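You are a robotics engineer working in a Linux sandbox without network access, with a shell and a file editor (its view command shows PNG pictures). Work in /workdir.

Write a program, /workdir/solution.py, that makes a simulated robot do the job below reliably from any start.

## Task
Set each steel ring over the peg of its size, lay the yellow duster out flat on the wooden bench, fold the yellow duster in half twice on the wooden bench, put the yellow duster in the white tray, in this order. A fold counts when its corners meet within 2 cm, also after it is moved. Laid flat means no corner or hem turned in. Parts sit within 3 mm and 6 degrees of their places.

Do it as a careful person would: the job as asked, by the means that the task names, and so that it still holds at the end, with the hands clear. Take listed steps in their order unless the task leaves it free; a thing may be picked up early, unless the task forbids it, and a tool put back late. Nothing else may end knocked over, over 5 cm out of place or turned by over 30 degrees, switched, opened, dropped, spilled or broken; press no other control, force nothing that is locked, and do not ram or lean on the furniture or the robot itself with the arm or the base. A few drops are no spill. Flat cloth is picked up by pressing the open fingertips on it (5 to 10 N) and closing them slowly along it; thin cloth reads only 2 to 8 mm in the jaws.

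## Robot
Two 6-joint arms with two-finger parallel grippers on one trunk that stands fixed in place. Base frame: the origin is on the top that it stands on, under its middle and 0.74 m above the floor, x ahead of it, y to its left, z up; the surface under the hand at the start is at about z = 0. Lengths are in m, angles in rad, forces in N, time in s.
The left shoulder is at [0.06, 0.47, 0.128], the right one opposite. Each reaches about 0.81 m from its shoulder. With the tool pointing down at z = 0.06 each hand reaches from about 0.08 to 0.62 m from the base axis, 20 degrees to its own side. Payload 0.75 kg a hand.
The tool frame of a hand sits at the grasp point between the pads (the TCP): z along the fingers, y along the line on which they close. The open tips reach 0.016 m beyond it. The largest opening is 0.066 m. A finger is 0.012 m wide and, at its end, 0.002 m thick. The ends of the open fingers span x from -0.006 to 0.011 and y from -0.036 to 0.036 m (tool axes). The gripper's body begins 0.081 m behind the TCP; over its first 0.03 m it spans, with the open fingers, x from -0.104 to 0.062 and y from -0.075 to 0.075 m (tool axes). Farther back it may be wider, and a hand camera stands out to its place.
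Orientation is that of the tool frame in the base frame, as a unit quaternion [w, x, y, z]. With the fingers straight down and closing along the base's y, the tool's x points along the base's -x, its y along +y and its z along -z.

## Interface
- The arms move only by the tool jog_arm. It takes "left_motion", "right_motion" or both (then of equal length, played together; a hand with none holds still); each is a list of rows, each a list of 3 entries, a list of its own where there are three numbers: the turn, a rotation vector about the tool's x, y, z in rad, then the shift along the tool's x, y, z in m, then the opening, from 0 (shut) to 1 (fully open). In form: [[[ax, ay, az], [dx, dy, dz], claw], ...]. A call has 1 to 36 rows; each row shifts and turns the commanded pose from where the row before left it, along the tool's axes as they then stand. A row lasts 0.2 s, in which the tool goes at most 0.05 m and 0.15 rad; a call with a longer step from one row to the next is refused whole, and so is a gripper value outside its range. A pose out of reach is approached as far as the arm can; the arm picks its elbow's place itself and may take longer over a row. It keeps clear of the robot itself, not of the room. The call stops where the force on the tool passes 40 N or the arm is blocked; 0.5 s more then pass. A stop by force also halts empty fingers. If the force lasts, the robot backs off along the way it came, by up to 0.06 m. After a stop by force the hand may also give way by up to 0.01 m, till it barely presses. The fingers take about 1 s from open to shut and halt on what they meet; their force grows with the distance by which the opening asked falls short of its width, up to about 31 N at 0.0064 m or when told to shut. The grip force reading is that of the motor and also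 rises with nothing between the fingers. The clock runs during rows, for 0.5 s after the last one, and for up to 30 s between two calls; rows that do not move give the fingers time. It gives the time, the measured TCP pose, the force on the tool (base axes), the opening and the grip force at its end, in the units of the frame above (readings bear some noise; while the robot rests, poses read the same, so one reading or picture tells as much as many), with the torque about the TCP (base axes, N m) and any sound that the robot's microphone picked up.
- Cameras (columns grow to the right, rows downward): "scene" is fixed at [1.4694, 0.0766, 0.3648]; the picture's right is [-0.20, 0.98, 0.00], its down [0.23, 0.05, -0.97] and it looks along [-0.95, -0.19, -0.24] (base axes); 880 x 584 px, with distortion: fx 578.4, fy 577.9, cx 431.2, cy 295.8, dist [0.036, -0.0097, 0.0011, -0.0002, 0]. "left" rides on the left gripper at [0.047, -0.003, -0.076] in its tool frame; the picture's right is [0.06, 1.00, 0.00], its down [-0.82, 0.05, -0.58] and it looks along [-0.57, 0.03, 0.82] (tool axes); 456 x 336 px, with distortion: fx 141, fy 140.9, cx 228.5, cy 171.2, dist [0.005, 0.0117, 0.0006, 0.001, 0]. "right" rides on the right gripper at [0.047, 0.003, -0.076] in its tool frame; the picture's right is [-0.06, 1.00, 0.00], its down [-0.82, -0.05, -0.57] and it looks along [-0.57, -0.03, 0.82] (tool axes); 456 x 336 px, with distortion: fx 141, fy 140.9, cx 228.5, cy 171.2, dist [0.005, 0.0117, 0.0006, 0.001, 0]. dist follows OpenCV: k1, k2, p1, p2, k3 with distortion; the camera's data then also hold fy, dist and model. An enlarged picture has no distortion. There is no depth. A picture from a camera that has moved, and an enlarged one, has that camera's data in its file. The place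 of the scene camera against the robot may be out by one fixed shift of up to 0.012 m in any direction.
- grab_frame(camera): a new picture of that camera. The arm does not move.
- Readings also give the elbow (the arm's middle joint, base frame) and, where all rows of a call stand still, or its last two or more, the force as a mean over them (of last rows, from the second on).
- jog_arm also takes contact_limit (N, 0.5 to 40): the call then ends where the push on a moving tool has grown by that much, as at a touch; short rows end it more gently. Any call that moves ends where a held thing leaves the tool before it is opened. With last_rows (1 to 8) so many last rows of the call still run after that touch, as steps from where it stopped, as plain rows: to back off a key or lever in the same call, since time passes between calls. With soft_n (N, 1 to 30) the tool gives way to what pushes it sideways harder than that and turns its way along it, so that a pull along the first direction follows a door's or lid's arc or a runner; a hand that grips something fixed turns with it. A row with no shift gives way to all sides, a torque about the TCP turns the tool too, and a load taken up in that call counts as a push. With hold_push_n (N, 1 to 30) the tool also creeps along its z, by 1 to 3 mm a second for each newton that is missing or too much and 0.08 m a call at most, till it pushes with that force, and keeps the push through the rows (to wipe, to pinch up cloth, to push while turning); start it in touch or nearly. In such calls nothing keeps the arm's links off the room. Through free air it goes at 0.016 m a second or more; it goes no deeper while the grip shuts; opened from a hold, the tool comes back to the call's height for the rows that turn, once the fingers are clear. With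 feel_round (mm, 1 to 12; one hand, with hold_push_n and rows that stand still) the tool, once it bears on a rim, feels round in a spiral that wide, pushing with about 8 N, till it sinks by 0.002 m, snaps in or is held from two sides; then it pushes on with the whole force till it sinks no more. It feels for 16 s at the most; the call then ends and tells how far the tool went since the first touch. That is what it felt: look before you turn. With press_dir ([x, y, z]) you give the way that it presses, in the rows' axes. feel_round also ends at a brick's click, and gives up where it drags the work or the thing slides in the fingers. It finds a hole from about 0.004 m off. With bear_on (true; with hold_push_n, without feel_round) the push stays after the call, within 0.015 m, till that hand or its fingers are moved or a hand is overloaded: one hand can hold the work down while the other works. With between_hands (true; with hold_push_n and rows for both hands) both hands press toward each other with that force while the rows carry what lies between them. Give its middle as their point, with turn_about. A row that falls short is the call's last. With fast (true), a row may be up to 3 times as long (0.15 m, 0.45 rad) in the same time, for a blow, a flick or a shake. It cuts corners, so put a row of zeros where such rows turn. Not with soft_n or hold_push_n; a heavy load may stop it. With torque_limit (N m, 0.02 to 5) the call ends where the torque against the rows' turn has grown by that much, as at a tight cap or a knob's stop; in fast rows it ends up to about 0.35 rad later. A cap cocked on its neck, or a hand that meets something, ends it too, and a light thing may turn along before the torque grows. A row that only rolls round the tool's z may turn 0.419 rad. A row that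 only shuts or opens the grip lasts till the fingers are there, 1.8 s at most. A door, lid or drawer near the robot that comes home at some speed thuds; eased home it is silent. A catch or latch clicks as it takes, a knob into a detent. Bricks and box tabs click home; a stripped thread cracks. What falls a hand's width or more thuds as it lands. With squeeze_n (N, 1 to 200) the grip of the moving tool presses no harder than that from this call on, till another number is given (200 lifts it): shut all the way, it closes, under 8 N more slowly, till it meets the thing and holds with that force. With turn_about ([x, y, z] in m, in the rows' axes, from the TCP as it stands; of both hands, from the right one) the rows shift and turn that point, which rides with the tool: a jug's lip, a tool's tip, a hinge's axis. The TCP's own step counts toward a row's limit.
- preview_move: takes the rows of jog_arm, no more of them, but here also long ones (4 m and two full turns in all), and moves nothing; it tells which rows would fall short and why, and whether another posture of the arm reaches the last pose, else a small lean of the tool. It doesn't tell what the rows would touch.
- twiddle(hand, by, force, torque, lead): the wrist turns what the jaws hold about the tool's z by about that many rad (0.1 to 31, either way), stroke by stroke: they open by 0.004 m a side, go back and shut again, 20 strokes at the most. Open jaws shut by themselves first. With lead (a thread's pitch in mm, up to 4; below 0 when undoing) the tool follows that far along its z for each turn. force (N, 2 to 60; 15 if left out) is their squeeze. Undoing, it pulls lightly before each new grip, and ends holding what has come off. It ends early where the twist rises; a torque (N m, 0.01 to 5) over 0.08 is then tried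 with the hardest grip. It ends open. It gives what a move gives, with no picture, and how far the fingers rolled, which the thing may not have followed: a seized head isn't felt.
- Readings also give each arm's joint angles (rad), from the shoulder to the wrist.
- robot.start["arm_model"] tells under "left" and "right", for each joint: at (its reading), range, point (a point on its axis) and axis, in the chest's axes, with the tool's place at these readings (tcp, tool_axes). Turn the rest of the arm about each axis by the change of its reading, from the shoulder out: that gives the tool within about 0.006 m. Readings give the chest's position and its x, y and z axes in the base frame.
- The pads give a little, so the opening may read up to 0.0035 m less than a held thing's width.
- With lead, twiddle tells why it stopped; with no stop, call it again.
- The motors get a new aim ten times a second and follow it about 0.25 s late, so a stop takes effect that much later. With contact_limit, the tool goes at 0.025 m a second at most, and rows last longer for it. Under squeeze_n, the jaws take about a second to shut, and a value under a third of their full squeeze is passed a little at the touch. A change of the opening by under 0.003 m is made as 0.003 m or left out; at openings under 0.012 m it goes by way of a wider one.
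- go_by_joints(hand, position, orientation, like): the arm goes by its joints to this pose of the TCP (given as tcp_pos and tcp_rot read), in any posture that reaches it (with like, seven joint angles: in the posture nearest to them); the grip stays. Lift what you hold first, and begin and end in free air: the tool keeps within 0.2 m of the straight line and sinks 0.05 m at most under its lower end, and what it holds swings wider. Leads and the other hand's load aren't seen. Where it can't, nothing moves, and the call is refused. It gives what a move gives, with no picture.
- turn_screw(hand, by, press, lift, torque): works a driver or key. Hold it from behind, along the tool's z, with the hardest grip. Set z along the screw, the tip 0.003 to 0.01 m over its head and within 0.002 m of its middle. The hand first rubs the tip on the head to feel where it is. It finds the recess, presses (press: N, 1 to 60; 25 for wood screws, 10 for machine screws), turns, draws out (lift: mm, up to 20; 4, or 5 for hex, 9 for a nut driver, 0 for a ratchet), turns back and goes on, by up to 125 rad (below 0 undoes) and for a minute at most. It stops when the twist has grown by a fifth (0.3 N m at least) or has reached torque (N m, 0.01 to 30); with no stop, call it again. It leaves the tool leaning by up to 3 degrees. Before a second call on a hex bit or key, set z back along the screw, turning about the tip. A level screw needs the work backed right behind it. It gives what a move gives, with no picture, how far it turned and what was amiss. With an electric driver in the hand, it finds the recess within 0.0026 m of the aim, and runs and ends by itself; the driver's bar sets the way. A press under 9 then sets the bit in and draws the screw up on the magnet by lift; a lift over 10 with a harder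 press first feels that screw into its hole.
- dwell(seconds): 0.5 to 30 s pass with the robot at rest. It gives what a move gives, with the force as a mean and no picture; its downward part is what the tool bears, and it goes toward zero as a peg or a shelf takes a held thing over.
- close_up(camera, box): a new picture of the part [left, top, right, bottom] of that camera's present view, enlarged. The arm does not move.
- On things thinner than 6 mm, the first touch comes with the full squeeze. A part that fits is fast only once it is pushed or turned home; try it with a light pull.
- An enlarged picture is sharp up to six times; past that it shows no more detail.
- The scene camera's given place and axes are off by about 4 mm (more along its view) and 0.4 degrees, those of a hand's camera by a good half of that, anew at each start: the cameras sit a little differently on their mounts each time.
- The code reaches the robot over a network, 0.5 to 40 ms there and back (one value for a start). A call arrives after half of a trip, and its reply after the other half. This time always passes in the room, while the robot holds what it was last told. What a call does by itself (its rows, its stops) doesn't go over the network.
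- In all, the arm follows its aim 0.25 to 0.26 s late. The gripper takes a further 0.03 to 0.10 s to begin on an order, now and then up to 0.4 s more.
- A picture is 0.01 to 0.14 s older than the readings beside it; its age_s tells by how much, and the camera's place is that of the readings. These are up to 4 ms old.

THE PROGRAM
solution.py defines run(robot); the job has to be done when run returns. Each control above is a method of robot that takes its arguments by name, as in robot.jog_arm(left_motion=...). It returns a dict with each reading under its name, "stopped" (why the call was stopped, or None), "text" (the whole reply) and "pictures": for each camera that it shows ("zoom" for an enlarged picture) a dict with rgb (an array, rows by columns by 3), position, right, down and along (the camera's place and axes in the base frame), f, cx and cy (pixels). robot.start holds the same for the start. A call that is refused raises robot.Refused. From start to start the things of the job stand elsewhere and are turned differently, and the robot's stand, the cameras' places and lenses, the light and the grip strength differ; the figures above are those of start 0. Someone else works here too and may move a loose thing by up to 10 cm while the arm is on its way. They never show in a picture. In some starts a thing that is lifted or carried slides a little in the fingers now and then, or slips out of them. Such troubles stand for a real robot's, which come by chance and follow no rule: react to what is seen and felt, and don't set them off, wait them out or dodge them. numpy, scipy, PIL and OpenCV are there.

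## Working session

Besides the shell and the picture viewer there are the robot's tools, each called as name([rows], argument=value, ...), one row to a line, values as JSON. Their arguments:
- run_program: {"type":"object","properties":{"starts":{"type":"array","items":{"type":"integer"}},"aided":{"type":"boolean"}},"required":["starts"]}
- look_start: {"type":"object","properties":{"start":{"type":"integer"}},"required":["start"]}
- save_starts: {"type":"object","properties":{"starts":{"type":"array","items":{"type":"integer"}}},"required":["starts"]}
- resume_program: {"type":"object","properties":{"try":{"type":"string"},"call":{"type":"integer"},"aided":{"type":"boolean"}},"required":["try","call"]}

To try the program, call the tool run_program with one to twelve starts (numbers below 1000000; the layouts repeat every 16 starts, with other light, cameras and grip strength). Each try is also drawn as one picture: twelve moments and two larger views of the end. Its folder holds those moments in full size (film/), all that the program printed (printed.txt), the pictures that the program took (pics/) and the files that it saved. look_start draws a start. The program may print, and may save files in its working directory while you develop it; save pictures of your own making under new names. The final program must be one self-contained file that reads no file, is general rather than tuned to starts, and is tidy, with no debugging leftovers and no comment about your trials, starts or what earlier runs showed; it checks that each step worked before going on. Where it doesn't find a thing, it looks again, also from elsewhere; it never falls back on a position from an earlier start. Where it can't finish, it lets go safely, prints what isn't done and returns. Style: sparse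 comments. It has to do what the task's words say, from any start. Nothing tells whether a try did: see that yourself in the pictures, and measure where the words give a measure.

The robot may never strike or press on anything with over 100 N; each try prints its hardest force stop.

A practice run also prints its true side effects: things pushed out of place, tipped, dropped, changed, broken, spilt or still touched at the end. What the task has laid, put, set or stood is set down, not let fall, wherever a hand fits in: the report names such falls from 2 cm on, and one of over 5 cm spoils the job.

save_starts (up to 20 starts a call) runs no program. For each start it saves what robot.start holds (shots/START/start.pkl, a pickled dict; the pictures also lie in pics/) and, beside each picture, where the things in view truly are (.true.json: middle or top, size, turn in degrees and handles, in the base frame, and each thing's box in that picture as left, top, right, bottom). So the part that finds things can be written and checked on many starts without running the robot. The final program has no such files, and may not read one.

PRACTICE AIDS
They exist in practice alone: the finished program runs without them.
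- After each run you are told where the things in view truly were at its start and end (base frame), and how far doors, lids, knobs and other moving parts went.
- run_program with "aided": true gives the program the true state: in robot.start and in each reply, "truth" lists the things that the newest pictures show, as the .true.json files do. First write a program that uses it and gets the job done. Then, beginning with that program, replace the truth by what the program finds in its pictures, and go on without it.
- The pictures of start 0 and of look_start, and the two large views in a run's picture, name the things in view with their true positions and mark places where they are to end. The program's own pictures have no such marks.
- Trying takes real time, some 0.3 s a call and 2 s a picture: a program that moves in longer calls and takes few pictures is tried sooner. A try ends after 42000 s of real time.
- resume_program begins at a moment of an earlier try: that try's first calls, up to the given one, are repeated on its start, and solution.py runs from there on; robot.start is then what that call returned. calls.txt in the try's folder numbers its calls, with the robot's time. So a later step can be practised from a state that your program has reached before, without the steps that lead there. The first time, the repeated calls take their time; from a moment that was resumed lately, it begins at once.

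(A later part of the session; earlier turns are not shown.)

run_program(starts=[192,193,194,195,196,197,198,199,200,201,202,203], aided=true)

```text
start 192: the program ran to its end; ended at 906 s after 715 calls; force stops 0; side effects: gauge duster is still touched; picture: runs/032_start192/film.png
truly, at the start (base frame, m): eight millimetre setting ring middle [0.262, -0.141, 0.007], turned -117.0 degrees; twelve millimetre setting ring middle [0.474, -0.058, 0.007], turned 151.0 degrees; sixteen millimetre setting ring middle [0.505, -0.175, 0.017], turned 74.0 degrees; twenty millimetre setting ring middle [0.585, 0.052, 0.007], turned -152.0 degrees; twenty-four millimetre setting ring middle [0.37, -0.119, 0.017], turned 113.0 degrees; thirty millimetre setting ring middle [0.652, -0.19, 0.017], turned 75.0 degrees; yellow duster middle [0.49, 0.115, 0.019], its own corners [[0.46, 0.045, 0.001], [0.412, 0.153, 0.001], [0.454, 0.189, 0.001], [0.581, 0.144, 0.001]], 23% lying open; wooden bench top [0.335, -0.05, 0.0], turned 90.0 degrees; white tray top [0.584, 0.359, 0.003], turned 91.0 degrees; red kit board middle [0.53, -0.22, 0.008], turned 90.0 degrees; ring stand middle [0.53, -0.3, 0.027], turned 90.0 degrees
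truly, at the end (base frame, m): eight millimetre setting ring middle [0.663, -0.3, 0.033], turned -163.0 degrees; twelve millimetre setting ring middle [0.622, -0.3, 0.033], turned 123.0 degrees; sixteen millimetre setting ring middle [0.577, -0.299, 0.033], turned 60.0 degrees; twenty millimetre setting ring middle [0.527, -0.3, 0.033], turned 133.0 degrees; twenty-four millimetre setting ring middle [0.471, -0.3, 0.033], turned 86.0 degrees; thirty millimetre setting ring middle [0.41, -0.299, 0.033], turned 78.0 degrees; yellow duster middle [0.256, 0.056, 0.149], its own corners [[0.225, 0.015, 0.001], [0.253, 0.038, 0.03], [0.266, 0.097, 0.262], [0.314, 0.069, 0.167]], 13% lying open; wooden bench top [0.335, -0.05, 0.0], turned 90.0 degrees; white tray top [0.584, 0.359, 0.003], turned 91.0 degrees; blue t-shirt middle [0.338, -0.522, 0.044], its own corners (two of the hem, then the upper outer ends) [[0.33, -0.428, 0.003], [0.356, -0.532, 0.002], [0.209, -0.441, 0.012], [0.397, -0.453, 0.001]], the middle of its top edge [0.306, -0.632, 0.005], 12% lying open; ring stand middle [0.529, -0.3, 0.027], turned 90.0 degrees; red kit board middle [0.53, -0.22, 0.008], turned 90.0 degrees

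start 193: the program ran to its end; ended at 651 s after 548 calls; force stops 0; side effects: none; picture: runs/032_start193/film.png
truly, at the start (base frame, m): eight millimetre setting ring middle [0.706, -0.071, 0.007], turned -20.0 degrees; twelve millimetre setting ring middle [0.714, -0.162, 0.007], turned 120.0 degrees; sixteen millimetre setting ring middle [0.546, -0.191, 0.017], turned -34.0 degrees; twenty millimetre setting ring middle [0.369, -0.235, 0.017], turned 174.0 degrees; twenty-four millimetre setting ring middle [0.433, -0.091, 0.013], turned -27.0 degrees; thirty millimetre setting ring middle [0.617, -0.052, 0.007], turned -29.0 degrees; yellow duster middle [0.513, 0.066, 0.019], its own corners [[0.511, -0.01, 0.002], [0.43, 0.081, 0.004], [0.46, 0.119, 0.001], [0.616, 0.117, 0.001]], 27% lying open; wooden bench top [0.335, -0.05, 0.0], turned 90.0 degrees; white tray top [0.585, 0.37, 0.003], turned 90.0 degrees; blue t-shirt middle [0.338, -0.522, 0.044], its own corners (two of the hem, then the upper outer ends) [[0.33, -0.428, 0.003], [0.356, -0.532, 0.002], [0.209, -0.441, 0.012], [0.397, -0.453, 0.001]], the middle of its top edge [0.306, -0.632, 0.005], 12% lying open; ring stand middle [0.53, -0.3, 0.027], turned 90.0 degrees; duster tray middle [0.585, 0.37, 0.011], turned 90.0 degrees
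truly, at the end (base frame, m): eight millimetre setting ring middle [0.663, -0.3, 0.033], turned -29.0 degrees; twelve millimetre setting ring middle [0.623, -0.3, 0.033], turned 132.0 degrees; sixteen millimetre setting ring middle [0.577, -0.3, 0.033], turned -45.0 degrees; twenty millimetre setting ring middle [0.526, -0.3, 0.033], turned -159.0 degrees; twenty-four millimetre setting ring middle [0.471, -0.3, 0.033], turned -93.0 degrees; thirty millimetre setting ring middle [0.409, -0.3, 0.033], turned -35.0 degrees; yellow duster middle [0.602, 0.392, 0.008], its own corners [[0.55, 0.301, 0.005], [0.548, 0.307, 0.006], [0.544, 0.306, 0.007], [0.537, 0.329, 0.006]], 26% lying open; wooden bench top [0.335, -0.05, 0.0], turned 90.0 degrees; white tray top [0.585, 0.37, 0.003], turned 90.0 degrees; duster tray middle [0.585, 0.37, 0.011], turned 90.0 degrees; blue t-shirt middle [0.338, -0.522, 0.044], its own corners (two of the hem, then the upper outer ends) [[0.33, -0.428, 0.003], [0.356, -0.532, 0.002], [0.209, -0.441, 0.012], [0.397, -0.453, 0.001]], the middle of its top edge [0.306, -0.632, 0.005], 12% lying open; ring stand middle [0.529, -0.3, 0.027], turned 90.0 degrees; hardened washer middle [0.48, 0.325, -0.18], turned 90.0 degrees; hardened washer middle [0.48, 0.39, -0.18], turned 90.0 degrees; hardened washer middle [0.48, 0.455, -0.18], turned 90.0 degrees; red kit board middle [0.53, -0.22, 0.008], turned 90.0 degrees

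start 194: the program ran to its end; ended at 894 s after 702 calls; force stops 0; side effects: ring board is still touched; gauge duster is still touched; picture: runs/032_start194/film.png
truly, at the start (base frame, m): eight millimetre setting ring middle [0.318, -0.146, 0.007], turned 92.0 degrees; twelve millimetre setting ring middle [0.398, -0.037, 0.007], turned 13.0 degrees; sixteen millimetre setting ring middle [0.528, -0.225, 0.017], turned 167.0 degrees; twenty millimetre setting ring middle [0.564, 0.033, 0.007], turned -179.0 degrees; twenty-four millimetre setting ring middle [0.322, -0.228, 0.007], turned 113.0 degrees; thirty millimetre setting ring middle [0.643, -0.116, 0.017], turned 28.0 degrees; yellow duster middle [0.515, 0.151, 0.019], its own corners [[0.504, 0.07, 0.001], [0.43, 0.158, 0.001], [0.437, 0.196, 0.002], [0.581, 0.165, 0.001]], 26% lying open; wooden bench top [0.335, -0.05, 0.0], turned 90.0 degrees; white tray top [0.601, 0.35, 0.003], turned 88.0 degrees; red kit board middle [0.53, -0.22, 0.008], turned 90.0 degrees; ring stand middle [0.53, -0.3, 0.027], turned 90.0 degrees; duster tray middle [0.601, 0.35, 0.011], turned 88.0 degrees; beige kit board middle [0.395, 0.17, -0.189], turned 90.0 degrees
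truly, at the end (base frame, m): eight millimetre setting ring middle [0.664, -0.299, 0.033], turned 61.0 degrees; twelve millimetre setting ring middle [0.624, -0.299, 0.033], turned -26.0 degrees; sixteen millimetre setting ring middle [0.578, -0.299, 0.033], turned 154.0 degrees; twenty millimetre setting ring middle [0.528, -0.299, 0.033], turned 156.0 degrees; twenty-four millimetre setting ring middle [0.472, -0.299, 0.033], turned 92.0 degrees; thirty millimetre setting ring middle [0.411, -0.299, 0.033], turned 23.0 degrees; yellow duster middle [0.274, 0.061, 0.002], its own corners [[0.16, 0.225, 0.005], [0.431, 0.173, 0.001], [0.391, -0.101, 0.001], [0.113, -0.058, 0.001]], 96% lying open; wooden bench top [0.335, -0.05, 0.0], turned 90.0 degrees; white tray top [0.601, 0.35, 0.003], turned 88.0 degrees; red kit board middle [0.53, -0.22, 0.008], turned 90.0 degrees; beige kit board middle [0.395, 0.17, -0.189], turned 90.0 degrees; duster tray middle [0.601, 0.35, 0.011], turned 88.0 degrees; ring stand middle [0.53, -0.3, 0.027], turned 90.0 degrees; gauge bridge middle [0.43, 0.13, -0.351], turned 90.0 degrees; square column middle [0.425, 0.327, -0.31], turned 90.0 degrees; long test bolt middle [0.5, 0.13, -0.349], turned -180.0 degrees

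start 195: the program ran to its end; ended at 887 s after 710 calls; force stops 0; side effects: gauge duster is still touched; picture: runs/032_start195/film.png
truly, at the start (base frame, m): eight millimetre setting ring middle [0.412, -0.162, 0.017], turned -169.0 degrees; twelve millimetre setting ring middle [0.309, -0.157, 0.007], turned -54.0 degrees; sixteen millimetre setting ring middle [0.501, -0.196, 0.017], turned 138.0 degrees; twenty millimetre setting ring middle [0.386, -0.215, 0.017], turned 16.0 degrees; twenty-four millimetre setting ring middle [0.61, -0.133, 0.017], turned -127.0 degrees; thirty millimetre setting ring middle [0.486, -0.066, 0.007], turned -170.0 degrees; yellow duster middle [0.55, 0.092, 0.018], its own corners [[0.541, 0.021, 0.001], [0.464, 0.101, 0.013], [0.48, 0.149, 0.008], [0.614, 0.119, 0.001]], 26% lying open; wooden bench top [0.335, -0.05, 0.0], turned 90.0 degrees; white tray top [0.603, 0.338, 0.003], turned 88.0 degrees; red kit board middle [0.53, -0.22, 0.008], turned 90.0 degrees; ring stand middle [0.53, -0.3, 0.027], turned 90.0 degrees
truly, at the end (base frame, m): eight millimetre setting ring middle [0.663, -0.3, 0.033], turned 164.0 degrees; twelve millimetre setting ring middle [0.622, -0.3, 0.033], turned -87.0 degrees; sixteen millimetre setting ring middle [0.577, -0.3, 0.033], turned 116.0 degrees; twenty millimetre setting ring middle [0.526, -0.3, 0.033], turned -3.0 degrees; twenty-four millimetre setting ring middle [0.47, -0.3, 0.033], turned -136.0 degrees; thirty millimetre setting ring middle [0.41, -0.3, 0.033], turned 173.0 degrees; yellow duster middle [0.26, -0.011, 0.202], its own corners [[0.221, 0.003, 0.214], [0.262, 0.039, 0.271], [0.276, -0.013, 0.054], [0.276, -0.007, 0.052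]], 12% lying open; wooden bench top [0.335, -0.05, 0.0], turned 90.0 degrees; white tray top [0.603, 0.338, 0.003], turned 88.0 degrees; blue t-shirt middle [0.338, -0.522, 0.044], its own corners (two of the hem, then the upper outer ends) [[0.33, -0.428, 0.003], [0.356, -0.532, 0.002], [0.209, -0.441, 0.012], [0.397, -0.453, 0.001]], the middle of its top edge [0.306, -0.632, 0.005], 12% lying open; ring stand middle [0.529, -0.3, 0.027], turned 90.0 degrees; red kit board middle [0.53, -0.22, 0.008], turned 90.0 degrees

start 196: the program ran to its end; ended at 588 s after 472 calls; force stops 0; side effects: none; picture: runs/032_start196/film.png
truly, at the start (base frame, m): eight millimetre setting ring middle [0.284, -0.189, 0.007], turned 145.0 degrees; twelve millimetre setting ring middle [0.633, -0.164, 0.017], turned 148.0 degrees; sixteen millimetre setting ring middle [0.533, -0.197, 0.017], turned -2.0 degrees; twenty millimetre setting ring middle [0.242, -0.123, 0.007], turned -78.0 degrees; twenty-four millimetre setting ring middle [0.486, -0.087, 0.013], turned 134.0 degrees; thirty millimetre setting ring middle [0.67, -0.088, 0.013], turned -87.0 degrees; yellow duster middle [0.544, 0.089, 0.016], its own corners [[0.541, 0.022, 0.002], [0.463, 0.101, 0.012], [0.469, 0.167, 0.001], [0.638, 0.136, 0.001]], 29% lying open; wooden bench top [0.335, -0.05, 0.0], turned 90.0 degrees; white tray top [0.597, 0.349, 0.003], turned 88.0 degrees; blue t-shirt middle [0.338, -0.522, 0.044], its own corners (two of the hem, then the upper outer ends) [[0.33, -0.428, 0.003], [0.356, -0.532, 0.002], [0.209, -0.441, 0.012], [0.397, -0.453, 0.001]], the middle of its top edge [0.306, -0.632, 0.005], 12% lying open; duster tray middle [0.597, 0.349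, 0.011], turned 88.0 degrees; beige kit board middle [0.395, 0.17, -0.189], turned 90.0 degrees
truly, at the end (base frame, m): eight millimetre setting ring middle [0.662, -0.3, 0.033], turned 107.0 degrees; twelve millimetre setting ring middle [0.622, -0.3, 0.033], turned 138.0 degrees; sixteen millimetre setting ring middle [0.576, -0.3, 0.033], turned -21.0 degrees; twenty millimetre setting ring middle [0.526, -0.3, 0.033], turned -118.0 degrees; twenty-four millimetre setting ring middle [0.47, -0.3, 0.033], turned 62.0 degrees; thirty millimetre setting ring middle [0.409, -0.3, 0.033], turned -124.0 degrees; yellow duster middle [0.604, 0.352, 0.008], its own corners [[0.554, 0.265, 0.009], [0.553, 0.267, 0.005], [0.543, 0.276, 0.013], [0.542, 0.277, 0.009]], 26% lying open; wooden bench top [0.335, -0.05, 0.0], turned 90.0 degrees; white tray top [0.597, 0.349, 0.003], turned 88.0 degrees; duster tray middle [0.597, 0.349, 0.011], turned 88.0 degrees; blue t-shirt middle [0.338, -0.522, 0.044], its own corners (two of the hem, then the upper outer ends) [[0.33, -0.428, 0.003], [0.356, -0.532, 0.002], [0.209, -0.441, 0.012], [0.397, -0.453, 0.001]], the middle of its top edge [0.306, -0.632, 0.005], 12% lying open; ring stand middle [0.528, -0.3, 0.027], turned 90.0 degrees; red kit board middle [0.529, -0.22, 0.008], turned 90.0 degrees; beige kit board middle [0.395, 0.17, -0.189], turned 90.0 degrees; square column middle [0.495, 0.327, -0.31], turned 90.0 degrees

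start 197: the program ran to its end; ended at 655 s after 521 calls; force stops 0; side effects: none; picture: runs/032_start197/film.png
truly, at the start (base frame, m): eight millimetre setting ring middle [0.354, -0.206, 0.012], turned -87.0 degrees; twelve millimetre setting ring middle [0.697, -0.095, 0.013], turned -168.0 degrees; sixteen millimetre setting ring middle [0.492, -0.226, 0.017], turned -1.0 degrees; twenty millimetre setting ring middle [0.432, -0.047, 0.007], turned 108.0 degrees; twenty-four millimetre setting ring middle [0.424, -0.149, 0.017], turned -120.0 degrees; thirty millimetre setting ring middle [0.626, -0.216, 0.017], turned -20.0 degrees; yellow duster middle [0.566, 0.126, 0.018], its own corners [[0.563, 0.046, 0.001], [0.479, 0.121, 0.001], [0.493, 0.181, 0.001], [0.649, 0.192, 0.001]], 28% lying open; wooden bench top [0.335, -0.05, 0.0], turned 90.0 degrees; white tray top [0.591, 0.347, 0.003], turned 87.0 degrees; blue t-shirt middle [0.338, -0.522, 0.044], its own corners (two of the hem, then the upper outer ends) [[0.33, -0.428, 0.003], [0.356, -0.532, 0.002], [0.209, -0.441, 0.012], [0.397, -0.453, 0.001]], the middle of its top edge [0.306, -0.632, 0.005], 12% lying open; duster tray middle [0.591, 0.347, 0.011], turned 87.0 degrees
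truly, at the end (base frame, m): eight millimetre setting ring middle [0.663, -0.3, 0.033], turned -68.0 degrees; twelve millimetre setting ring middle [0.622, -0.3, 0.033], turned 150.0 degrees; sixteen millimetre setting ring middle [0.578, -0.3, 0.033], turned -16.0 degrees; twenty millimetre setting ring middle [0.527, -0.3, 0.033], turned 77.0 degrees; twenty-four millimetre setting ring middle [0.472, -0.3, 0.033], turned -138.0 degrees; thirty millimetre setting ring middle [0.41, -0.3, 0.033], turned -19.0 degrees; yellow duster middle [0.601, 0.348, 0.009], its own corners [[0.546, 0.263, 0.005], [0.545, 0.278, 0.019], [0.548, 0.263, 0.013], [0.547, 0.264, 0.006]], 25% lying open; wooden bench top [0.335, -0.05, 0.0], turned 90.0 degrees; white tray top [0.591, 0.347, 0.003], turned 87.0 degrees; duster tray middle [0.591, 0.347, 0.011], turned 87.0 degrees; blue t-shirt middle [0.338, -0.522, 0.044], its own corners (two of the hem, then the upper outer ends) [[0.33, -0.428, 0.003], [0.356, -0.532, 0.002], [0.209, -0.441, 0.012], [0.397, -0.453, 0.001]], the middle of its top edge [0.306, -0.632, 0.005], 12% lying open; ring stand middle [0.529, -0.3, 0.027], turned 90.0 degrees; hardened washer middle [0.48, 0.39, -0.18], turned 90.0 degrees; red kit board middle [0.529, -0.22, 0.008], turned 90.0 degrees; hardened washer middle [0.48, 0.455, -0.18], turned 90.0 degrees; plated test nut middle [0.41, 0.395, -0.183], turned 90.0 degrees

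start 198: the program ran to its end; ended at 758 s after 636 calls; force stops 0; side effects: none; picture: runs/032_start198/film.png
truly, at the start (base frame, m): eight millimetre setting ring middle [0.467, -0.078, 0.007], turned -161.0 degrees; twelve millimetre setting ring middle [0.404, -0.193, 0.017], turned 119.0 degrees; sixteen millimetre setting ring middle [0.515, -0.215, 0.017], turned -84.0 degrees; twenty millimetre setting ring middle [0.323, -0.266, 0.007], turned -115.0 degrees; twenty-four millimetre setting ring middle [0.355, -0.115, 0.014], turned -1.0 degrees; thirty millimetre setting ring middle [0.676, -0.068, 0.007], turned 132.0 degrees; yellow duster middle [0.585, 0.099, 0.018], its own corners [[0.582, 0.039, 0.001], [0.505, 0.114, 0.023], [0.518, 0.163, 0.001], [0.648, 0.106, 0.003]], 23% lying open; wooden bench top [0.335, -0.05, 0.0], turned 90.0 degrees; white tray top [0.593, 0.353, 0.003], turned 89.0 degrees; blue t-shirt middle [0.338, -0.522, 0.044], its own corners (two of the hem, then the upper outer ends) [[0.33, -0.428, 0.003], [0.356, -0.532, 0.002], [0.209, -0.441, 0.012], [0.397, -0.453, 0.001]], the middle of its top edge [0.306, -0.632, 0.005], 12% lying open; duster tray middle [0.593, 0.353, 0.011], turned 89.0 degrees; ring stand middle [0.53, -0.3, 0.027], turned 90.0 degrees
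truly, at the end (base frame, m): eight millimetre setting ring middle [0.663, -0.302, 0.033], turned 152.0 degrees; twelve millimetre setting ring middle [0.623, -0.302, 0.033], turned 104.0 degrees; sixteen millimetre setting ring middle [0.577, -0.302, 0.033], turned -161.0 degrees; twenty millimetre setting ring middle [0.527, -0.301, 0.033], turned -124.0 degrees; twenty-four millimetre setting ring middle [0.471, -0.302, 0.033], turned 22.0 degrees; thirty millimetre setting ring middle [0.41, -0.302, 0.033], turned 114.0 degrees; yellow duster middle [0.601, 0.358, 0.01], its own corners [[0.55, 0.277, 0.018], [0.542, 0.296, 0.008], [0.553, 0.264, 0.007], [0.552, 0.269, 0.007]], 26% lying open; wooden bench top [0.335, -0.05, 0.0], turned 90.0 degrees; white tray top [0.593, 0.353, 0.003], turned 89.0 degrees; duster tray middle [0.593, 0.353, 0.011], turned 89.0 degrees; blue t-shirt middle [0.338, -0.522, 0.044], its own corners (two of the hem, then the upper outer ends) [[0.33, -0.428, 0.003], [0.356, -0.532, 0.002], [0.209, -0.441, 0.012], [0.397, -0.453, 0.001]], the middle of its top edge [0.306, -0.632, 0.005], 12% lying open; ring stand middle [0.529, -0.302, 0.027], turned 90.0 degrees; red kit board middle [0.53, -0.22, 0.008], turned 90.0 degrees; beige kit board middle [0.395, 0.17, -0.189], turned 90.0 degrees; square column middle [0.495, 0.327, -0.31], turned 90.0 degrees

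start 199: the program ran to its end; ended at 504 s after 444 calls; force stops 0; side effects: none; picture: runs/032_start199/film.png
truly, at the start (base frame, m): eight millimetre setting ring middle [0.464, -0.198, 0.017], turned -150.0 degrees; twelve millimetre setting ring middle [0.688, -0.231, 0.017], turned -68.0 degrees; sixteen millimetre setting ring middle [0.542, -0.191, 0.017], turned -29.0 degrees; twenty millimetre setting ring middle [0.38, -0.135, 0.017], turned -128.0 degrees; twenty-four millimetre setting ring middle [0.466, -0.077, 0.007], turned 33.0 degrees; thirty millimetre setting ring middle [0.664, -0.139, 0.017], turned -76.0 degrees; yellow duster middle [0.492, 0.07, 0.018], its own corners [[0.483, -0.016, 0.001], [0.403, 0.088, 0.002], [0.43, 0.113, 0.012], [0.552, 0.102, 0.003]], 24% lying open; wooden bench top [0.335, -0.05, 0.0], turned 90.0 degrees; white tray top [0.593, 0.354, 0.003], turned 88.0 degrees; blue t-shirt middle [0.338, -0.522, 0.044], its own corners (two of the hem, then the upper outer ends) [[0.33, -0.428, 0.003], [0.356, -0.532, 0.002], [0.209, -0.441, 0.012], [0.397, -0.453, 0.001]], the middle of its top edge [0.306, -0.632, 0.005], 12% lying open; duster tray middle [0.593, 0.354, 0.011], turned 88.0 degrees; ring stand middle [0.53, -0.3, 0.027], turned 90.0 degrees
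truly, at the end (base frame, m): eight millimetre setting ring middle [0.663, -0.3, 0.033], turned -164.0 degrees; twelve millimetre setting ring middle [0.622, -0.3, 0.033], turned -74.0 degrees; sixteen millimetre setting ring middle [0.577, -0.3, 0.033], turned -36.0 degrees; twenty millimetre setting ring middle [0.527, -0.3, 0.033], turned -157.0 degrees; twenty-four millimetre setting ring middle [0.471, -0.3, 0.033], turned -8.0 degrees; thirty millimetre setting ring middle [0.41, -0.3, 0.033], turned -79.0 degrees; yellow duster middle [0.596, 0.363, 0.009], its own corners [[0.538, 0.283, 0.007], [0.538, 0.28, 0.006], [0.536, 0.279, 0.005], [0.539, 0.295, 0.019]], 25% lying open; wooden bench top [0.335, -0.05, 0.0], turned 90.0 degrees; white tray top [0.593, 0.354, 0.003], turned 88.0 degrees; duster tray middle [0.593, 0.354, 0.011], turned 88.0 degrees; blue t-shirt middle [0.338, -0.522, 0.044], its own corners (two of the hem, then the upper outer ends) [[0.33, -0.428, 0.003], [0.356, -0.532, 0.002], [0.209, -0.441, 0.012], [0.397, -0.453, 0.001]], the middle of its top edge [0.306, -0.632, 0.005], 12% lying open; ring stand middle [0.529, -0.3, 0.027], turned 90.0 degrees; red kit board middle [0.53, -0.22, 0.008], turned 90.0 degrees; bolt jig middle [0.465, 0.17, -0.177], turned 90.0 degrees; beige kit board middle [0.395, 0.17, -0.189], turned 90.0 degrees; square column middle [0.495, 0.327, -0.31], turned 90.0 degrees

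start 200: the program ran to its end; ended at 558 s after 469 calls; force stops 0; side effects: none; picture: runs/032_start200/film.png
truly, at the start (base frame, m): eight millimetre setting ring middle [0.689, -0.174, 0.017], turned 74.0 degrees; twelve millimetre setting ring middle [0.619, -0.003, 0.007], turned -25.0 degrees; sixteen millimetre setting ring middle [0.577, -0.184, 0.017], turned 68.0 degrees; twenty millimetre setting ring middle [0.438, -0.135, 0.017], turned -77.0 degrees; twenty-four millimetre setting ring middle [0.337, -0.156, 0.007], turned 20.0 degrees; thirty millimetre setting ring middle [0.396, -0.036, 0.007], turned -158.0 degrees; yellow duster middle [0.453, 0.097, 0.018], its own corners [[0.439, 0.032, 0.001], [0.391, 0.107, 0.001], [0.389, 0.165, 0.001], [0.525, 0.106, 0.001]], 24% lying open; wooden bench top [0.335, -0.05, 0.0], turned 90.0 degrees; white tray top [0.601, 0.358, 0.003], turned 94.0 degrees; blue t-shirt middle [0.338, -0.522, 0.044], its own corners (two of the hem, then the upper outer ends) [[0.33, -0.428, 0.003], [0.356, -0.532, 0.002], [0.209, -0.441, 0.012], [0.397, -0.453, 0.001]], the middle of its top edge [0.306, -0.632, 0.005], 12% lying open; duster tray middle [0.601, 0.358, 0.011], turned 94.0 degrees; hardened plate middle [0.365, 0.27, -0.177], turned 90.0 degrees; beige kit board middle [0.395, 0.17, -0.189], turned 90.0 degrees; ring stand middle [0.53, -0.3, 0.027], turned 90.0 degrees; plated test nut middle [0.41, 0.395, -0.183], turned 90.0 degrees; plated test nut middle [0.34, 0.405, -0.183], turned 90.0 degrees
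truly, at the end (base frame, m): eight millimetre setting ring middle [0.664, -0.3, 0.033], turned 61.0 degrees; twelve millimetre setting ring middle [0.623, -0.3, 0.033], turned -45.0 degrees; sixteen millimetre setting ring middle [0.578, -0.299, 0.033], turned 59.0 degrees; twenty millimetre setting ring middle [0.528, -0.299, 0.033], turned -104.0 degrees; twenty-four millimetre setting ring middle [0.472, -0.299, 0.033], turned 15.0 degrees; thirty millimetre setting ring middle [0.411, -0.3, 0.033], turned 175.0 degrees; yellow duster middle [0.6, 0.367, 0.009], its own corners [[0.544, 0.282, 0.005], [0.545, 0.284, 0.006], [0.543, 0.282, 0.006], [0.54, 0.294, 0.016]], 24% lying open; wooden bench top [0.335, -0.05, 0.0], turned 90.0 degrees; white tray top [0.601, 0.358, 0.003], turned 94.0 degrees; duster tray middle [0.601, 0.358, 0.011], turned 94.0 degrees; blue t-shirt middle [0.338, -0.522, 0.044], its own corners (two of the hem, then the upper outer ends) [[0.33, -0.428, 0.003], [0.356, -0.532, 0.002], [0.209, -0.441, 0.012], [0.397, -0.453, 0.001]], the middle of its top edge [0.306, -0.632, 0.005], 12% lying open; ring stand middle [0.53, -0.3, 0.027], turned 90.0 degrees; hardened washer middle [0.48, 0.39, -0.18], turned 90.0 degrees; red kit board middle [0.53, -0.22, 0.008], turned 90.0 degrees; plated test nut middle [0.41, 0.395, -0.183], turned 90.0 degrees; hardened plate middle [0.365, 0.27, -0.177], turned 90.0 degrees

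start 201: the program ran to its end; ended at 814 s after 649 calls; force stops 0; side effects: none; picture: runs/032_start201/film.png
truly, at the start (base frame, m): eight millimetre setting ring middle [0.493, 0.039, 0.007], turned -57.0 degrees; twelve millimetre setting ring middle [0.39, 0.089, 0.007], turned -12.0 degrees; sixteen millimetre setting ring middle [0.496, -0.118, 0.017], turned 165.0 degrees; twenty millimetre setting ring middle [0.261, -0.034, 0.007], turned 90.0 degrees; twenty-four millimetre setting ring middle [0.346, -0.029, 0.013], turned -42.0 degrees; thirty millimetre setting ring middle [0.648, 0.038, 0.007], turned 31.0 degrees; yellow duster middle [0.5, 0.184, 0.018], its own corners [[0.486, 0.109, 0.001], [0.41, 0.197, 0.001], [0.433, 0.237, 0.003], [0.566, 0.216, 0.003]], 27% lying open; wooden bench top [0.335, 0.05, 0.0], turned 90.0 degrees; white tray top [0.597, 0.468, 0.003], turned 91.0 degrees; blue t-shirt middle [0.338, -0.422, 0.044], its own corners (two of the hem, then the upper outer ends) [[0.33, -0.328, 0.003], [0.356, -0.432, 0.002], [0.209, -0.341, 0.012], [0.397, -0.353, 0.001]], the middle of its top edge [0.306, -0.532, 0.005], 12% lying open; ring stand middle [0.53, -0.2, 0.027], turned 90.0 degrees; duster tray middle [0.597, 0.468, 0.011], turned 91.0 degrees; red kit board middle [0.53, -0.12, 0.008], turned 90.0 degrees
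truly, at the end (base frame, m): eight millimetre setting ring middle [0.663, -0.2, 0.033], turned -80.0 degrees; twelve millimetre setting ring middle [0.622, -0.2, 0.033], turned -63.0 degrees; sixteen millimetre setting ring middle [0.577, -0.201, 0.033], turned 164.0 degrees; twenty millimetre setting ring middle [0.526, -0.2, 0.033], turned 72.0 degrees; twenty-four millimetre setting ring middle [0.471, -0.2, 0.033], turned -15.0 degrees; thirty millimetre setting ring middle [0.41, -0.2, 0.033], turned -51.0 degrees; yellow duster middle [0.606, 0.47, 0.011], its own corners [[0.548, 0.382, 0.005], [0.546, 0.39, 0.006], [0.547, 0.387, 0.007], [0.541, 0.409, 0.015]], 24% lying open; wooden bench top [0.335, 0.05, 0.0], turned 90.0 degrees; white tray top [0.597, 0.468, 0.003], turned 91.0 degrees; duster tray middle [0.597, 0.468, 0.011], turned 91.0 degrees; blue t-shirt middle [0.338, -0.422, 0.044], its own corners (two of the hem, then the upper outer ends) [[0.33, -0.328, 0.003], [0.356, -0.432, 0.002], [0.209, -0.341, 0.012], [0.397, -0.353, 0.001]], the middle of its top edge [0.306, -0.532, 0.005], 12% lying open; hardened washer middle [0.48, 0.49, -0.18], turned 90.0 degrees; ring stand middle [0.529, -0.2, 0.027], turned 90.0 degrees; hardened washer middle [0.48, 0.555, -0.18], turned 90.0 degrees; plated test nut middle [0.41, 0.495, -0.183], turned 90.0 degrees; plated test nut middle [0.41, 0.56, -0.183], turned 90.0 degrees

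start 202: the program ran to its end; ended at 576 s after 490 calls; force stops 0; side effects: none; picture: runs/032_start202/film.png
truly, at the start (base frame, m): eight millimetre setting ring middle [0.617, -0.219, 0.017], turned 170.0 degrees; twelve millimetre setting ring middle [0.701, -0.162, 0.015], turned -145.0 degrees; sixteen millimetre setting ring middle [0.492, -0.186, 0.017], turned 7.0 degrees; twenty millimetre setting ring middle [0.33, -0.255, 0.007], turned -155.0 degrees; twenty-four millimetre setting ring middle [0.42, -0.088, 0.013], turned -69.0 degrees; thirty millimetre setting ring middle [0.563, -0.113, 0.017], turned 1.0 degrees; yellow duster middle [0.546, 0.135, 0.018], its own corners [[0.55, 0.054, 0.001], [0.462, 0.134, 0.005], [0.462, 0.184, 0.001], [0.656, 0.185, 0.001]], 28% lying open; wooden bench top [0.335, -0.05, 0.0], turned 90.0 degrees; white tray top [0.594, 0.389, 0.003], turned 91.0 degrees; blue t-shirt middle [0.338, -0.522, 0.044], its own corners (two of the hem, then the upper outer ends) [[0.33, -0.428, 0.003], [0.356, -0.532, 0.002], [0.209, -0.441, 0.012], [0.397, -0.453, 0.001]], the middle of its top edge [0.306, -0.632, 0.005], 12% lying open; duster tray middle [0.594, 0.389, 0.011], turned 91.0 degrees
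truly, at the end (base frame, m): eight millimetre setting ring middle [0.664, -0.3, 0.033], turned 153.0 degrees; twelve millimetre setting ring middle [0.623, -0.3, 0.033], turned -130.0 degrees; sixteen millimetre setting ring middle [0.578, -0.299, 0.033], turned -13.0 degrees; twenty millimetre setting ring middle [0.527, -0.299, 0.033], turned -169.0 degrees; twenty-four millimetre setting ring middle [0.472, -0.299, 0.033], turned -80.0 degrees; thirty millimetre setting ring middle [0.41, -0.3, 0.033], turned -8.0 degrees; yellow duster middle [0.604, 0.396, 0.01], its own corners [[0.548, 0.306, 0.007], [0.546, 0.322, 0.007], [0.547, 0.32, 0.009], [0.546, 0.312, 0.005]], 24% lying open; wooden bench top [0.335, -0.05, 0.0], turned 90.0 degrees; white tray top [0.594, 0.389, 0.003], turned 91.0 degrees; duster tray middle [0.594, 0.389, 0.011], turned 91.0 degrees; blue t-shirt middle [0.338, -0.522, 0.044], its own corners (two of the hem, then the upper outer ends) [[0.33, -0.428, 0.003], [0.356, -0.532, 0.002], [0.209, -0.441, 0.012], [0.397, -0.453, 0.001]], the middle of its top edge [0.306, -0.632, 0.005], 12% lying open; ring stand middle [0.53, -0.3, 0.027], turned 90.0 degrees; red kit board middle [0.53, -0.22, 0.008], turned 90.0 degrees; beige kit board middle [0.395, 0.17, -0.189], turned 90.0 degrees

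start 203: the program ran to its end; ended at 815 s after 595 calls; force stops 0; side effects: ring on the floor; picture: runs/032_start203/film.png
truly, at the start (base frame, m): eight millimetre setting ring middle [0.322, -0.122, 0.007], turned -8.0 degrees; twelve millimetre setting ring middle [0.732, -0.222, 0.007], turned -33.0 degrees; sixteen millimetre setting ring middle [0.519, -0.2, 0.017], turned 149.0 degrees; twenty millimetre setting ring middle [0.425, -0.09, 0.013], turned 9.0 degrees; twenty-four millimetre setting ring middle [0.335, -0.227, 0.007], turned 82.0 degrees; thirty millimetre setting ring middle [0.565, -0.123, 0.017], turned -40.0 degrees; yellow duster middle [0.577, 0.086, 0.02], its own corners [[0.571, 0.008, 0.001], [0.49, 0.099, 0.001], [0.506, 0.135, 0.002], [0.693, 0.12, 0.001]], 26% lying open; wooden bench top [0.335, -0.05, 0.0], turned 90.0 degrees; white tray top [0.585, 0.354, 0.003], turned 93.0 degrees; blue t-shirt middle [0.338, -0.522, 0.044], its own corners (two of the hem, then the upper outer ends) [[0.33, -0.428, 0.003], [0.356, -0.532, 0.002], [0.209, -0.441, 0.012], [0.397, -0.453, 0.001]], the middle of its top edge [0.306, -0.632, 0.005], 12% lying open; duster tray middle [0.585, 0.354, 0.011], turned 93.0 degrees; bolt jig middle [0.465, 0.17, -0.177], turned 90.0 degrees; beige kit board middle [0.395, 0.17, -0.189], turned 90.0 degrees; ring stand middle [0.53, -0.3, 0.027], turned 90.0 degrees
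truly, at the end (base frame, m): eight millimetre setting ring middle [0.663, -0.3, 0.033], turned -45.0 degrees; twelve millimetre setting ring middle [1.64, -0.757, -0.733], turned 134.0 degrees; sixteen millimetre setting ring middle [0.577, -0.299, 0.033], turned 145.0 degrees; twenty millimetre setting ring middle [0.527, -0.299, 0.033], turned -65.0 degrees; twenty-four millimetre setting ring middle [0.471, -0.3, 0.033], turned 74.0 degrees; thirty millimetre setting ring middle [0.41, -0.3, 0.033], turned -48.0 degrees; yellow duster middle [0.597, 0.376, 0.008], its own corners [[0.545, 0.289, 0.005], [0.541, 0.292, 0.005], [0.542, 0.295, 0.009], [0.542, 0.293, 0.006]], 25% lying open; wooden bench top [0.335, -0.05, 0.0], turned 90.0 degrees; white tray top [0.585, 0.354, 0.003], turned 93.0 degrees; duster tray middle [0.585, 0.354, 0.011], turned 93.0 degrees; blue t-shirt middle [0.338, -0.522, 0.044], its own corners (two of the hem, then the upper outer ends) [[0.33, -0.428, 0.003], [0.356, -0.532, 0.002], [0.209, -0.441, 0.012], [0.397, -0.453, 0.001]], the middle of its top edge [0.306, -0.632, 0.005], 12% lying open; ring stand middle [0.529, -0.3, 0.027], turned 90.0 degrees; red kit board middle [0.53, -0.22, 0.008], turned 90.0 degrees; bolt jig middle [0.465, 0.17, -0.177], turned 90.0 degrees; beige kit board middle [0.395, 0.17, -0.189], turned 90.0 degrees; square column middle [0.495, 0.327, -0.31], turned 90.0 degrees
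```

```bash
cd /workdir; for s in 192 193 194 195 196 197 198 199 200 201 202 203; do grep -h '^V ' runs/032_start$s/log.txt | cut -c1-40; python3 exp/seq.py runs/032_start$s | cut -c1-700 | head -1; grep -hE '^(HALF|REJECT|PACKET (tidy|check|stow))' runs/032_start$s/log.txt | cut -c1-200; done
```

```text
V {'aside': 0.042, 'lag': 'A', 'slack': 
192 S6 .23 q short .33 qta ii .0 i .0 F .5{12,17} .49{9,16} G2.0 .28{23} i .27{23} .27{23} S2.2 .25{28} m .24 qta ii .99 i .99 p ii .99 F .51{15,18} m .19 q
HALF 0.003 sank -3.2 w 30.8 [ 2.5  3.8 -6.4]
PACKET tidy laid own [[270, 287, 7], [280, 282, 5], [281, 279, 1], [270, 297, 11]] spread 23 open 0.28 top 0.016 excess [11, 2, 7, 12, 1, 6, -1, 3, 5, 2, 1] leeway 30.0
PACKET tidy ironed own [[266, 287, 6], [277, 281, 4], [278, 279, 1], [266, 297, 11]] spread 24 open 0.27 top 0.015 excess [11, 3, 7, 13, 1, 7, 1, 5, 6, 4, 0] leeway 30.0
PACKET tidy slid own [[239, 30, 6], [250, 24, 5], [251, 22, 1], [239, 40, 10]] spread 23 open 0.27 top 0.016 excess [11, 3, 7, 13, -4, 7, -4] leeway 30.0
PACKET stow up own [[251, 39, 10], [256, 33, 6], [256, 30, 1], [254, 51, 11]] spread 23 open 0.24 top 0.033
PACKET check stowed own [[526, 292, 14], [532, 286, 11], [530, 282, 5], [526, 308, 15]] spread 28 open 0.25 top 0.037 excess [63, 2, 6] leeway 30.0
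REJECT tray
REJECT strip [-0.2957  4.7422 -9.5912  8.6183 13.0121  4.685 ]
V {'aside': 0.052, 'lag': 'B', 'slack': 
193 S6 .27 qta ii .99 p ii .0 F .53{7,8} .5{8,8} G1.8 .28{12} i .27{11} .26{12} S3.8 .26{30} DONE@651
HALF 0.003 sank -5.1 w 31.0 [ 2.9  4.  -6.4]
PACKET tidy laid own [[288, 274, 1], [285, 277, 1], [281, 270, 2], [280, 282, 2]] spread 12 open 0.28 top 0.022 excess [8, 2, 4, 9, 6, 6, 4, 2, 6, 3, 0] leeway 30.0
PACKET tidy ironed own [[287, 269, 1], [284, 272, 1], [278, 266, 2], [278, 276, 2]] spread 11 open 0.27 top 0.022 excess [8, 3, 1, 9, 5, 7, 3, 2, 9, 6, -1] leeway 30.0
PACKET tidy slid own [[251, 33, 1], [249, 36, 1], [243, 30, 2], [242, 41, 2]] spread 12 open 0.26 top 0.022 excess [7, 3, 1, 7, 3, 5, 3] leeway 30.0
PACKET stow up own [[265, 31, 1], [263, 36, 2], [260, 32, 3], [258, 55, 3]] spread 25 open 0.21 top 0.034
PACKET check stowed own [[550, 301, 5], [548, 307, 6], [544, 306, 7], [537, 329, 6]] spread 31 open 0.26 top 0.027 excess [4, 4, 5] leeway 30.0
V {'aside': 0.062, 'lag': 'A', 'slack': 
194 S6 .26 q short .26 q short .35 q t! t! t a ii .84 p ii .88 ii .91 p ii .98 i .99 p ii .0 F .53{17,26} m .36 qta ii .96 p p! p! p! < pinched there> .96
REJECT strip [ 5.0075  5.6485 -0.1605  9.1138 12.9532  2.4592]
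V {'aside': 0.042, 'lag': 'B', 'slack': 
195 S6 .26 q! q t <d corner shows> .39 p i .72 p ii .98 i .0 p ii .0 F .52{3,5} .5{3,5} G1.8 .27{3} i .25{3} m .22 qta ii .98 i .98 p ii .0 F .5{7,11} m .28 q
HALF 0.003 sank -3.2 w 30.8 [ 2.4  3.7 -5.7]
PACKET tidy laid own [[283, 276, 7], [284, 278, 7], [285, 278, 8], [284, 277, 5]] spread 3 open 0.27 top 0.032 excess [1, 70, 0, 1, 1, 3, 1, 0, 0, -1, 0] leeway 30.0
PACKET tidy ironed own [[282, 275, 6], [282, 276, 7], [281, 278, 8], [282, 276, 5]] spread 4 open 0.25 top 0.03 excess [1, 71, -1, 0, -2, 3, -2, 1, 0, 2, -1] leeway 30.0
REJECT packet
REJECT strip [ 0.6356  3.7769 -0.0253  4.7764  4.0138 10.758 ]
V {'aside': 0.052, 'lag': 'A', 'slack': 
196 S6 .29 qta i .48 qta ii .99 F .52{5,9} .5{8,10} G2.2 .27{15} i .28{15} .27{16} S3.2 .26{16} DONE@587
HALF 0.003 sank -3.3 w 31.0 [ 3.8  4.2 -6.3]
PACKET tidy laid own [[282, 279, 5], [287, 282, 1], [278, 289, 12], [276, 292, 6]] spread 16 open 0.27 top 0.016 excess [8, 3, 5, 11, 1, 5, 2, 2, 1, 0, 2] leeway 30.0
PACKET tidy ironed own [[279, 277, 4], [284, 281, 1], [272, 286, 8], [272, 291, 4]] spread 16 open 0.28 top 0.016 excess [7, 1, 7, 11, 3, 5, 3, 6, 2, 2, -1] leeway 30.0
PACKET tidy slid own [[264, 8, 4], [269, 12, 1], [257, 16, 9], [256, 21, 4]] spread 16 open 0.27 top 0.016 excess [7, 2, 8, 9, 3, 5, 3] leeway 30.0
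PACKET stow up own [[278, 16, 3], [281, 20, 1], [268, 25, 3], [268, 29, 2]] spread 16 open 0.21 top 0.033
PACKET check stowed own [[554, 265, 9], [553, 267, 5], [543, 276, 13], [542, 277, 9]] spread 17 open 0.26 top 0.024 excess [11, 8, 8] leeway 30.0
V {'aside': 0.062, 'lag': 'B', 'slack': 
197 S6 .28 q t <d corner shows> .43 qta ii .99 i .0 F .52{6,6} .5{7,14} G1.9 .25{17} i .26{18} .26{18} S4.5 .25{20} DONE@654
HALF 0.003 sank -1.6 w 31.4 [ 3.3  6.2 -7.2]
PACKET tidy laid own [[291, 276, 1], [285, 284, 15], [286, 276, 8], [286, 278, 1]] spread 17 open 0.25 top 0.015 excess [4, 3, 4, 5, 3, 4, 1, 3, 2, 4, -1] leeway 30.0
PACKET tidy ironed own [[287, 275, 1], [281, 283, 16], [281, 276, 7], [283, 277, 1]] spread 18 open 0.26 top 0.016 excess [4, 2, 1, 5, 3, 4, 2, 5, 2, 5, -3] leeway 30.0
PACKET tidy slid own [[255, 16, 1], [248, 24, 16], [249, 17, 7], [250, 18, 1]] spread 18 open 0.26 top 0.016 excess [2, 1, 1, 5, 3, 3, 3] leeway 30.0
PACKET stow up own [[270, 19, 1], [271, 33, 16], [268, 20, 8], [269, 21, 1]] spread 21 open 0.21 top 0.034
PACKET check stowed own [[546, 263, 5], [545, 278, 19], [548, 263, 13], [547, 264, 6]] spread 21 open 0.25 top 0.035 excess [10, 1, 1] leeway 30.0
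V {'aside': 0.042, 'lag': 'A', 'slack': 
198 S6 .23 q t <d corner shows> .49 m .2 qta ii .96 p ii .99 ii .98 <t where it was> .98 F .5{8,11} .51{8,10} G1.9 .27{17} i .27{21} .28{22} S3.5 .26{33} DONE@757
HALF 0.003 sank -3.7 w 31.4 [ 1.3  3.4 -5.8]
PACKET tidy laid own [[280, 284, 14], [283, 295, 6], [285, 278, 1], [283, 282, 1]] spread 18 open 0.27 top 0.027 excess [14, 3, 5, 7, 0, 6, 2, 1, 7, 3, 0] leeway 30.0
PACKET tidy ironed own [[275, 281, 12], [272, 296, 3], [281, 277, 2], [278, 280, 2]] spread 21 open 0.27 top 0.023 excess [14, 5, 5, 11, 0, 7, 5, 7, 9, 6, -2] leeway 30.0
PACKET tidy slid own [[250, 18, 12], [246, 34, 3], [256, 14, 2], [254, 17, 2]] spread 22 open 0.28 top 0.018 excess [14, 5, 4, 11, -2, 5, 3] leeway 30.0
PACKET stow up own [[268, 25, 13], [265, 50, 4], [272, 18, 3], [271, 22, 3]] spread 33 open 0.23 top 0.038
PACKET check stowed own [[550, 277, 18], [542, 296, 8], [553, 264, 7], [552, 269, 7]] spread 34 open 0.26 top 0.039 excess [30, 25, 2] leeway 30.0
V {'aside': 0.052, 'lag': 'B', 'slack': 
199 S6 .24 qta ii .99 F .5{5,26} .5{6,25} G2.0 .27{29} i .27{18} .27{18} S3.4 .25{21} DONE@504
HALF 0.003 sank -2.6 w 30.9 [ 2.7  3.1 -6.1]
PACKET tidy laid own [[288, 283, 3], [288, 280, 1], [293, 279, 1], [299, 304, 15]] spread 30 open 0.27 top 0.015 excess [7, 1, 4, 4, 0, 3, 0, -1, 4, 3, 1] leeway 30.0
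PACKET tidy ironed own [[283, 283, 3], [284, 279, 1], [288, 277, 1], [284, 290, 14]] spread 19 open 0.27 top 0.014 excess [5, 2, 4, 5, 0, 4, 0, 3, 6, 6, -2] leeway 30.0
PACKET tidy slid own [[256, 21, 3], [257, 17, 1], [261, 16, 1], [257, 29, 14]] spread 19 open 0.27 top 0.014 excess [5, 2, 5, 5, -2, 2, -2] leeway 30.0
PACKET stow up own [[270, 29, 3], [271, 25, 1], [272, 23, 1], [274, 38, 14]] spread 20 open 0.2 top 0.035
PACKET check stowed own [[538, 283, 7], [538, 280, 6], [536, 279, 5], [539, 295, 19]] spread 21 open 0.25 top 0.028 excess [7, 2, 1] leeway 30.0
V {'aside': 0.062, 'lag': 'A', 'slack': 
200 S6 .24 qta ii .69 p! p ii .98 F .52{5,16} .49{5,19} G1.9 .26{17} i .27{14} .27{14} S4.3 .24{16} DONE@558
HALF 0.003 sank -4.1 w 30.7 [ 1.9  4.9 -5.5]
PACKET tidy laid own [[289, 275, 1], [290, 277, 2], [287, 272, 2], [290, 285, 13]] spread 17 open 0.26 top 0.02 excess [6, 1, 2, 4, 5, 3, 4, -1, 0, -1, 1] leeway 30.0
PACKET tidy ironed own [[283, 271, 1], [284, 272, 2], [281, 267, 2], [281, 277, 12]] spread 14 open 0.27 top 0.019 excess [6, 3, 0, 4, 6, 3, 4, 3, 4, 1, -2] leeway 30.0
PACKET tidy slid own [[281, 1, 1], [282, 2, 2], [279, -3, 2], [279, 7, 12]] spread 14 open 0.27 top 0.019 excess [6, 3, 1, 4, 6, 2, 4] leeway 30.0
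PACKET stow up own [[292, 8, 1], [293, 10, 2], [291, 7, 2], [291, 21, 10]] spread 16 open 0.2 top 0.032
PACKET check stowed own [[544, 282, 5], [545, 284, 6], [543, 282, 6], [540, 294, 16]] spread 17 open 0.24 top 0.029 excess [8, 3, 1] leeway 30.0
V {'aside': 0.042, 'lag': 'B', 'slack': 
201 S6 .27 q t <d corner shows> .35 q t! t <d corner shows> .31 m .23 qta ii .0 i .0 p ii .99 F .51{4,8} .5{8,13} G1.8 .27{24} i .26{19} .26{18} S3.5 .24{29} DONE@813
HALF 0.003 sank 1.3 w 31.1 [ 3.4  5.5 -4.2]
PACKET tidy laid own [[288, 377, 1], [283, 385, 1], [282, 378, 4], [284, 395, 17]] spread 24 open 0.27 top 0.032 excess [11, 69, 3, 9, 0, 7, 1, 1, 1, 0, 2] leeway 30.0
PACKET tidy ironed own [[283, 375, 1], [278, 383, 1], [277, 377, 3], [277, 390, 11]] spread 19 open 0.26 top 0.02 excess [9, 1, 2, 8, 3, 5, 0, 5, 2, 3, -1] leeway 30.0
PACKET tidy slid own [[261, 129, 1], [255, 136, 1], [254, 130, 3], [254, 143, 11]] spread 19 open 0.26 top 0.02 excess [10, 1, 1, 7, 0, 5, -2] leeway 30.0
PACKET stow up own [[275, 126, 1], [271, 133, 2], [271, 127, 3], [269, 147, 10]] spread 24 open 0.21 top 0.038
PACKET check stowed own [[548, 382, 5], [546, 390, 6], [547, 387, 7], [541, 409, 15]] spread 30 open 0.24 top 0.038 excess [3, 4, 1] leeway 30.0
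V {'aside': 0.052, 'lag': 'A', 'slack': 
202 S6 .28 qta ii .98 F .5{11,21} .49{11,29} G2.1 .25{11} i .26{11} .25{10} S3.3 .24{16} DONE@576
HALF 0.003 sank -5.2 w 30.9 [ 3.   4.  -6.2]
PACKET tidy laid own [[285, 277, 1], [284, 286, 2], [288, 276, 6], [290, 285, 1]] spread 11 open 0.25 top 0.019 excess [1, 0, 4, -2, 5, 0, 3, 3, -1, 1, -1] leeway 30.0
PACKET tidy ironed own [[280, 274, 1], [279, 283, 2], [281, 273, 6], [285, 283, 1]] spread 12 open 0.26 top 0.019 excess [0, 3, -1, 0, 3, 0, 1, 5, 0, 1, -2] leeway 30.0
PACKET tidy slid own [[255, 53, 1], [253, 63, 1], [255, 54, 6], [260, 62, 1]] spread 11 open 0.25 top 0.019 excess [0, 3, 0, 1, 3, 1, 1] leeway 30.0
PACKET stow up own [[271, 53, 1], [268, 66, 3], [270, 62, 6], [271, 64, 1]] spread 13 open 0.2 top 0.036
PACKET check stowed own [[548, 306, 7], [546, 322, 7], [547, 320, 9], [546, 312, 5]] spread 16 open 0.24 top 0.034 excess [14, 3, 0] leeway 30.0
V {'aside': 0.062, 'lag': 'B', 'slack': 
203 S5 .26 qta ii .98 F .5{10,14} .5{10,17} G1.9 .25{10} i .26{10} .26{9} S2.9 .25{7} DONE@814
HALF 0.003 sank -3.5 w 30.7 [ 2.3  4.8 -6. ]
PACKET tidy laid own [[277, 276, 1], [283, 285, 1], [280, 279, 4], [278, 283, 2]] spread 11 open 0.25 top 0.016 excess [3, 0, 1, 0, 5, 0, 5, 0, 0, 1, 0] leeway 30.0
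PACKET tidy ironed own [[270, 270, 1], [275, 279, 1], [269, 272, 3], [269, 278, 2]] spread 10 open 0.26 top 0.016 excess [3, 2, -1, 1, 4, 1, 0, 7, 4, 6, -5] leeway 30.0
PACKET tidy slid own [[262, 2, 1], [267, 10, 1], [261, 4, 4], [260, 10, 2]] spread 9 open 0.26 top 0.016 excess [4, 3, -1, 3, 6, 2, 4] leeway 30.0
PACKET stow up own [[274, 12, 1], [274, 20, 1], [274, 19, 4], [273, 20, 2]] spread 8 open 0.2 top 0.035
PACKET check stowed own [[545, 289, 5], [541, 292, 5], [542, 295, 9], [542, 293, 6]] spread 8 open 0.25 top 0.027 excess [6, 1, 2] leeway 30.0
```

```bash
cd /workdir; python3 exp/util.py 8 248 'mid fold2|packet late|late fold2|low fold2|land fold2|down fold2|zoom ironed|packet ironed' runs/032_start{192,198,195,201,196,202,193,199,200,197,203}
```

```text
(no output)
```

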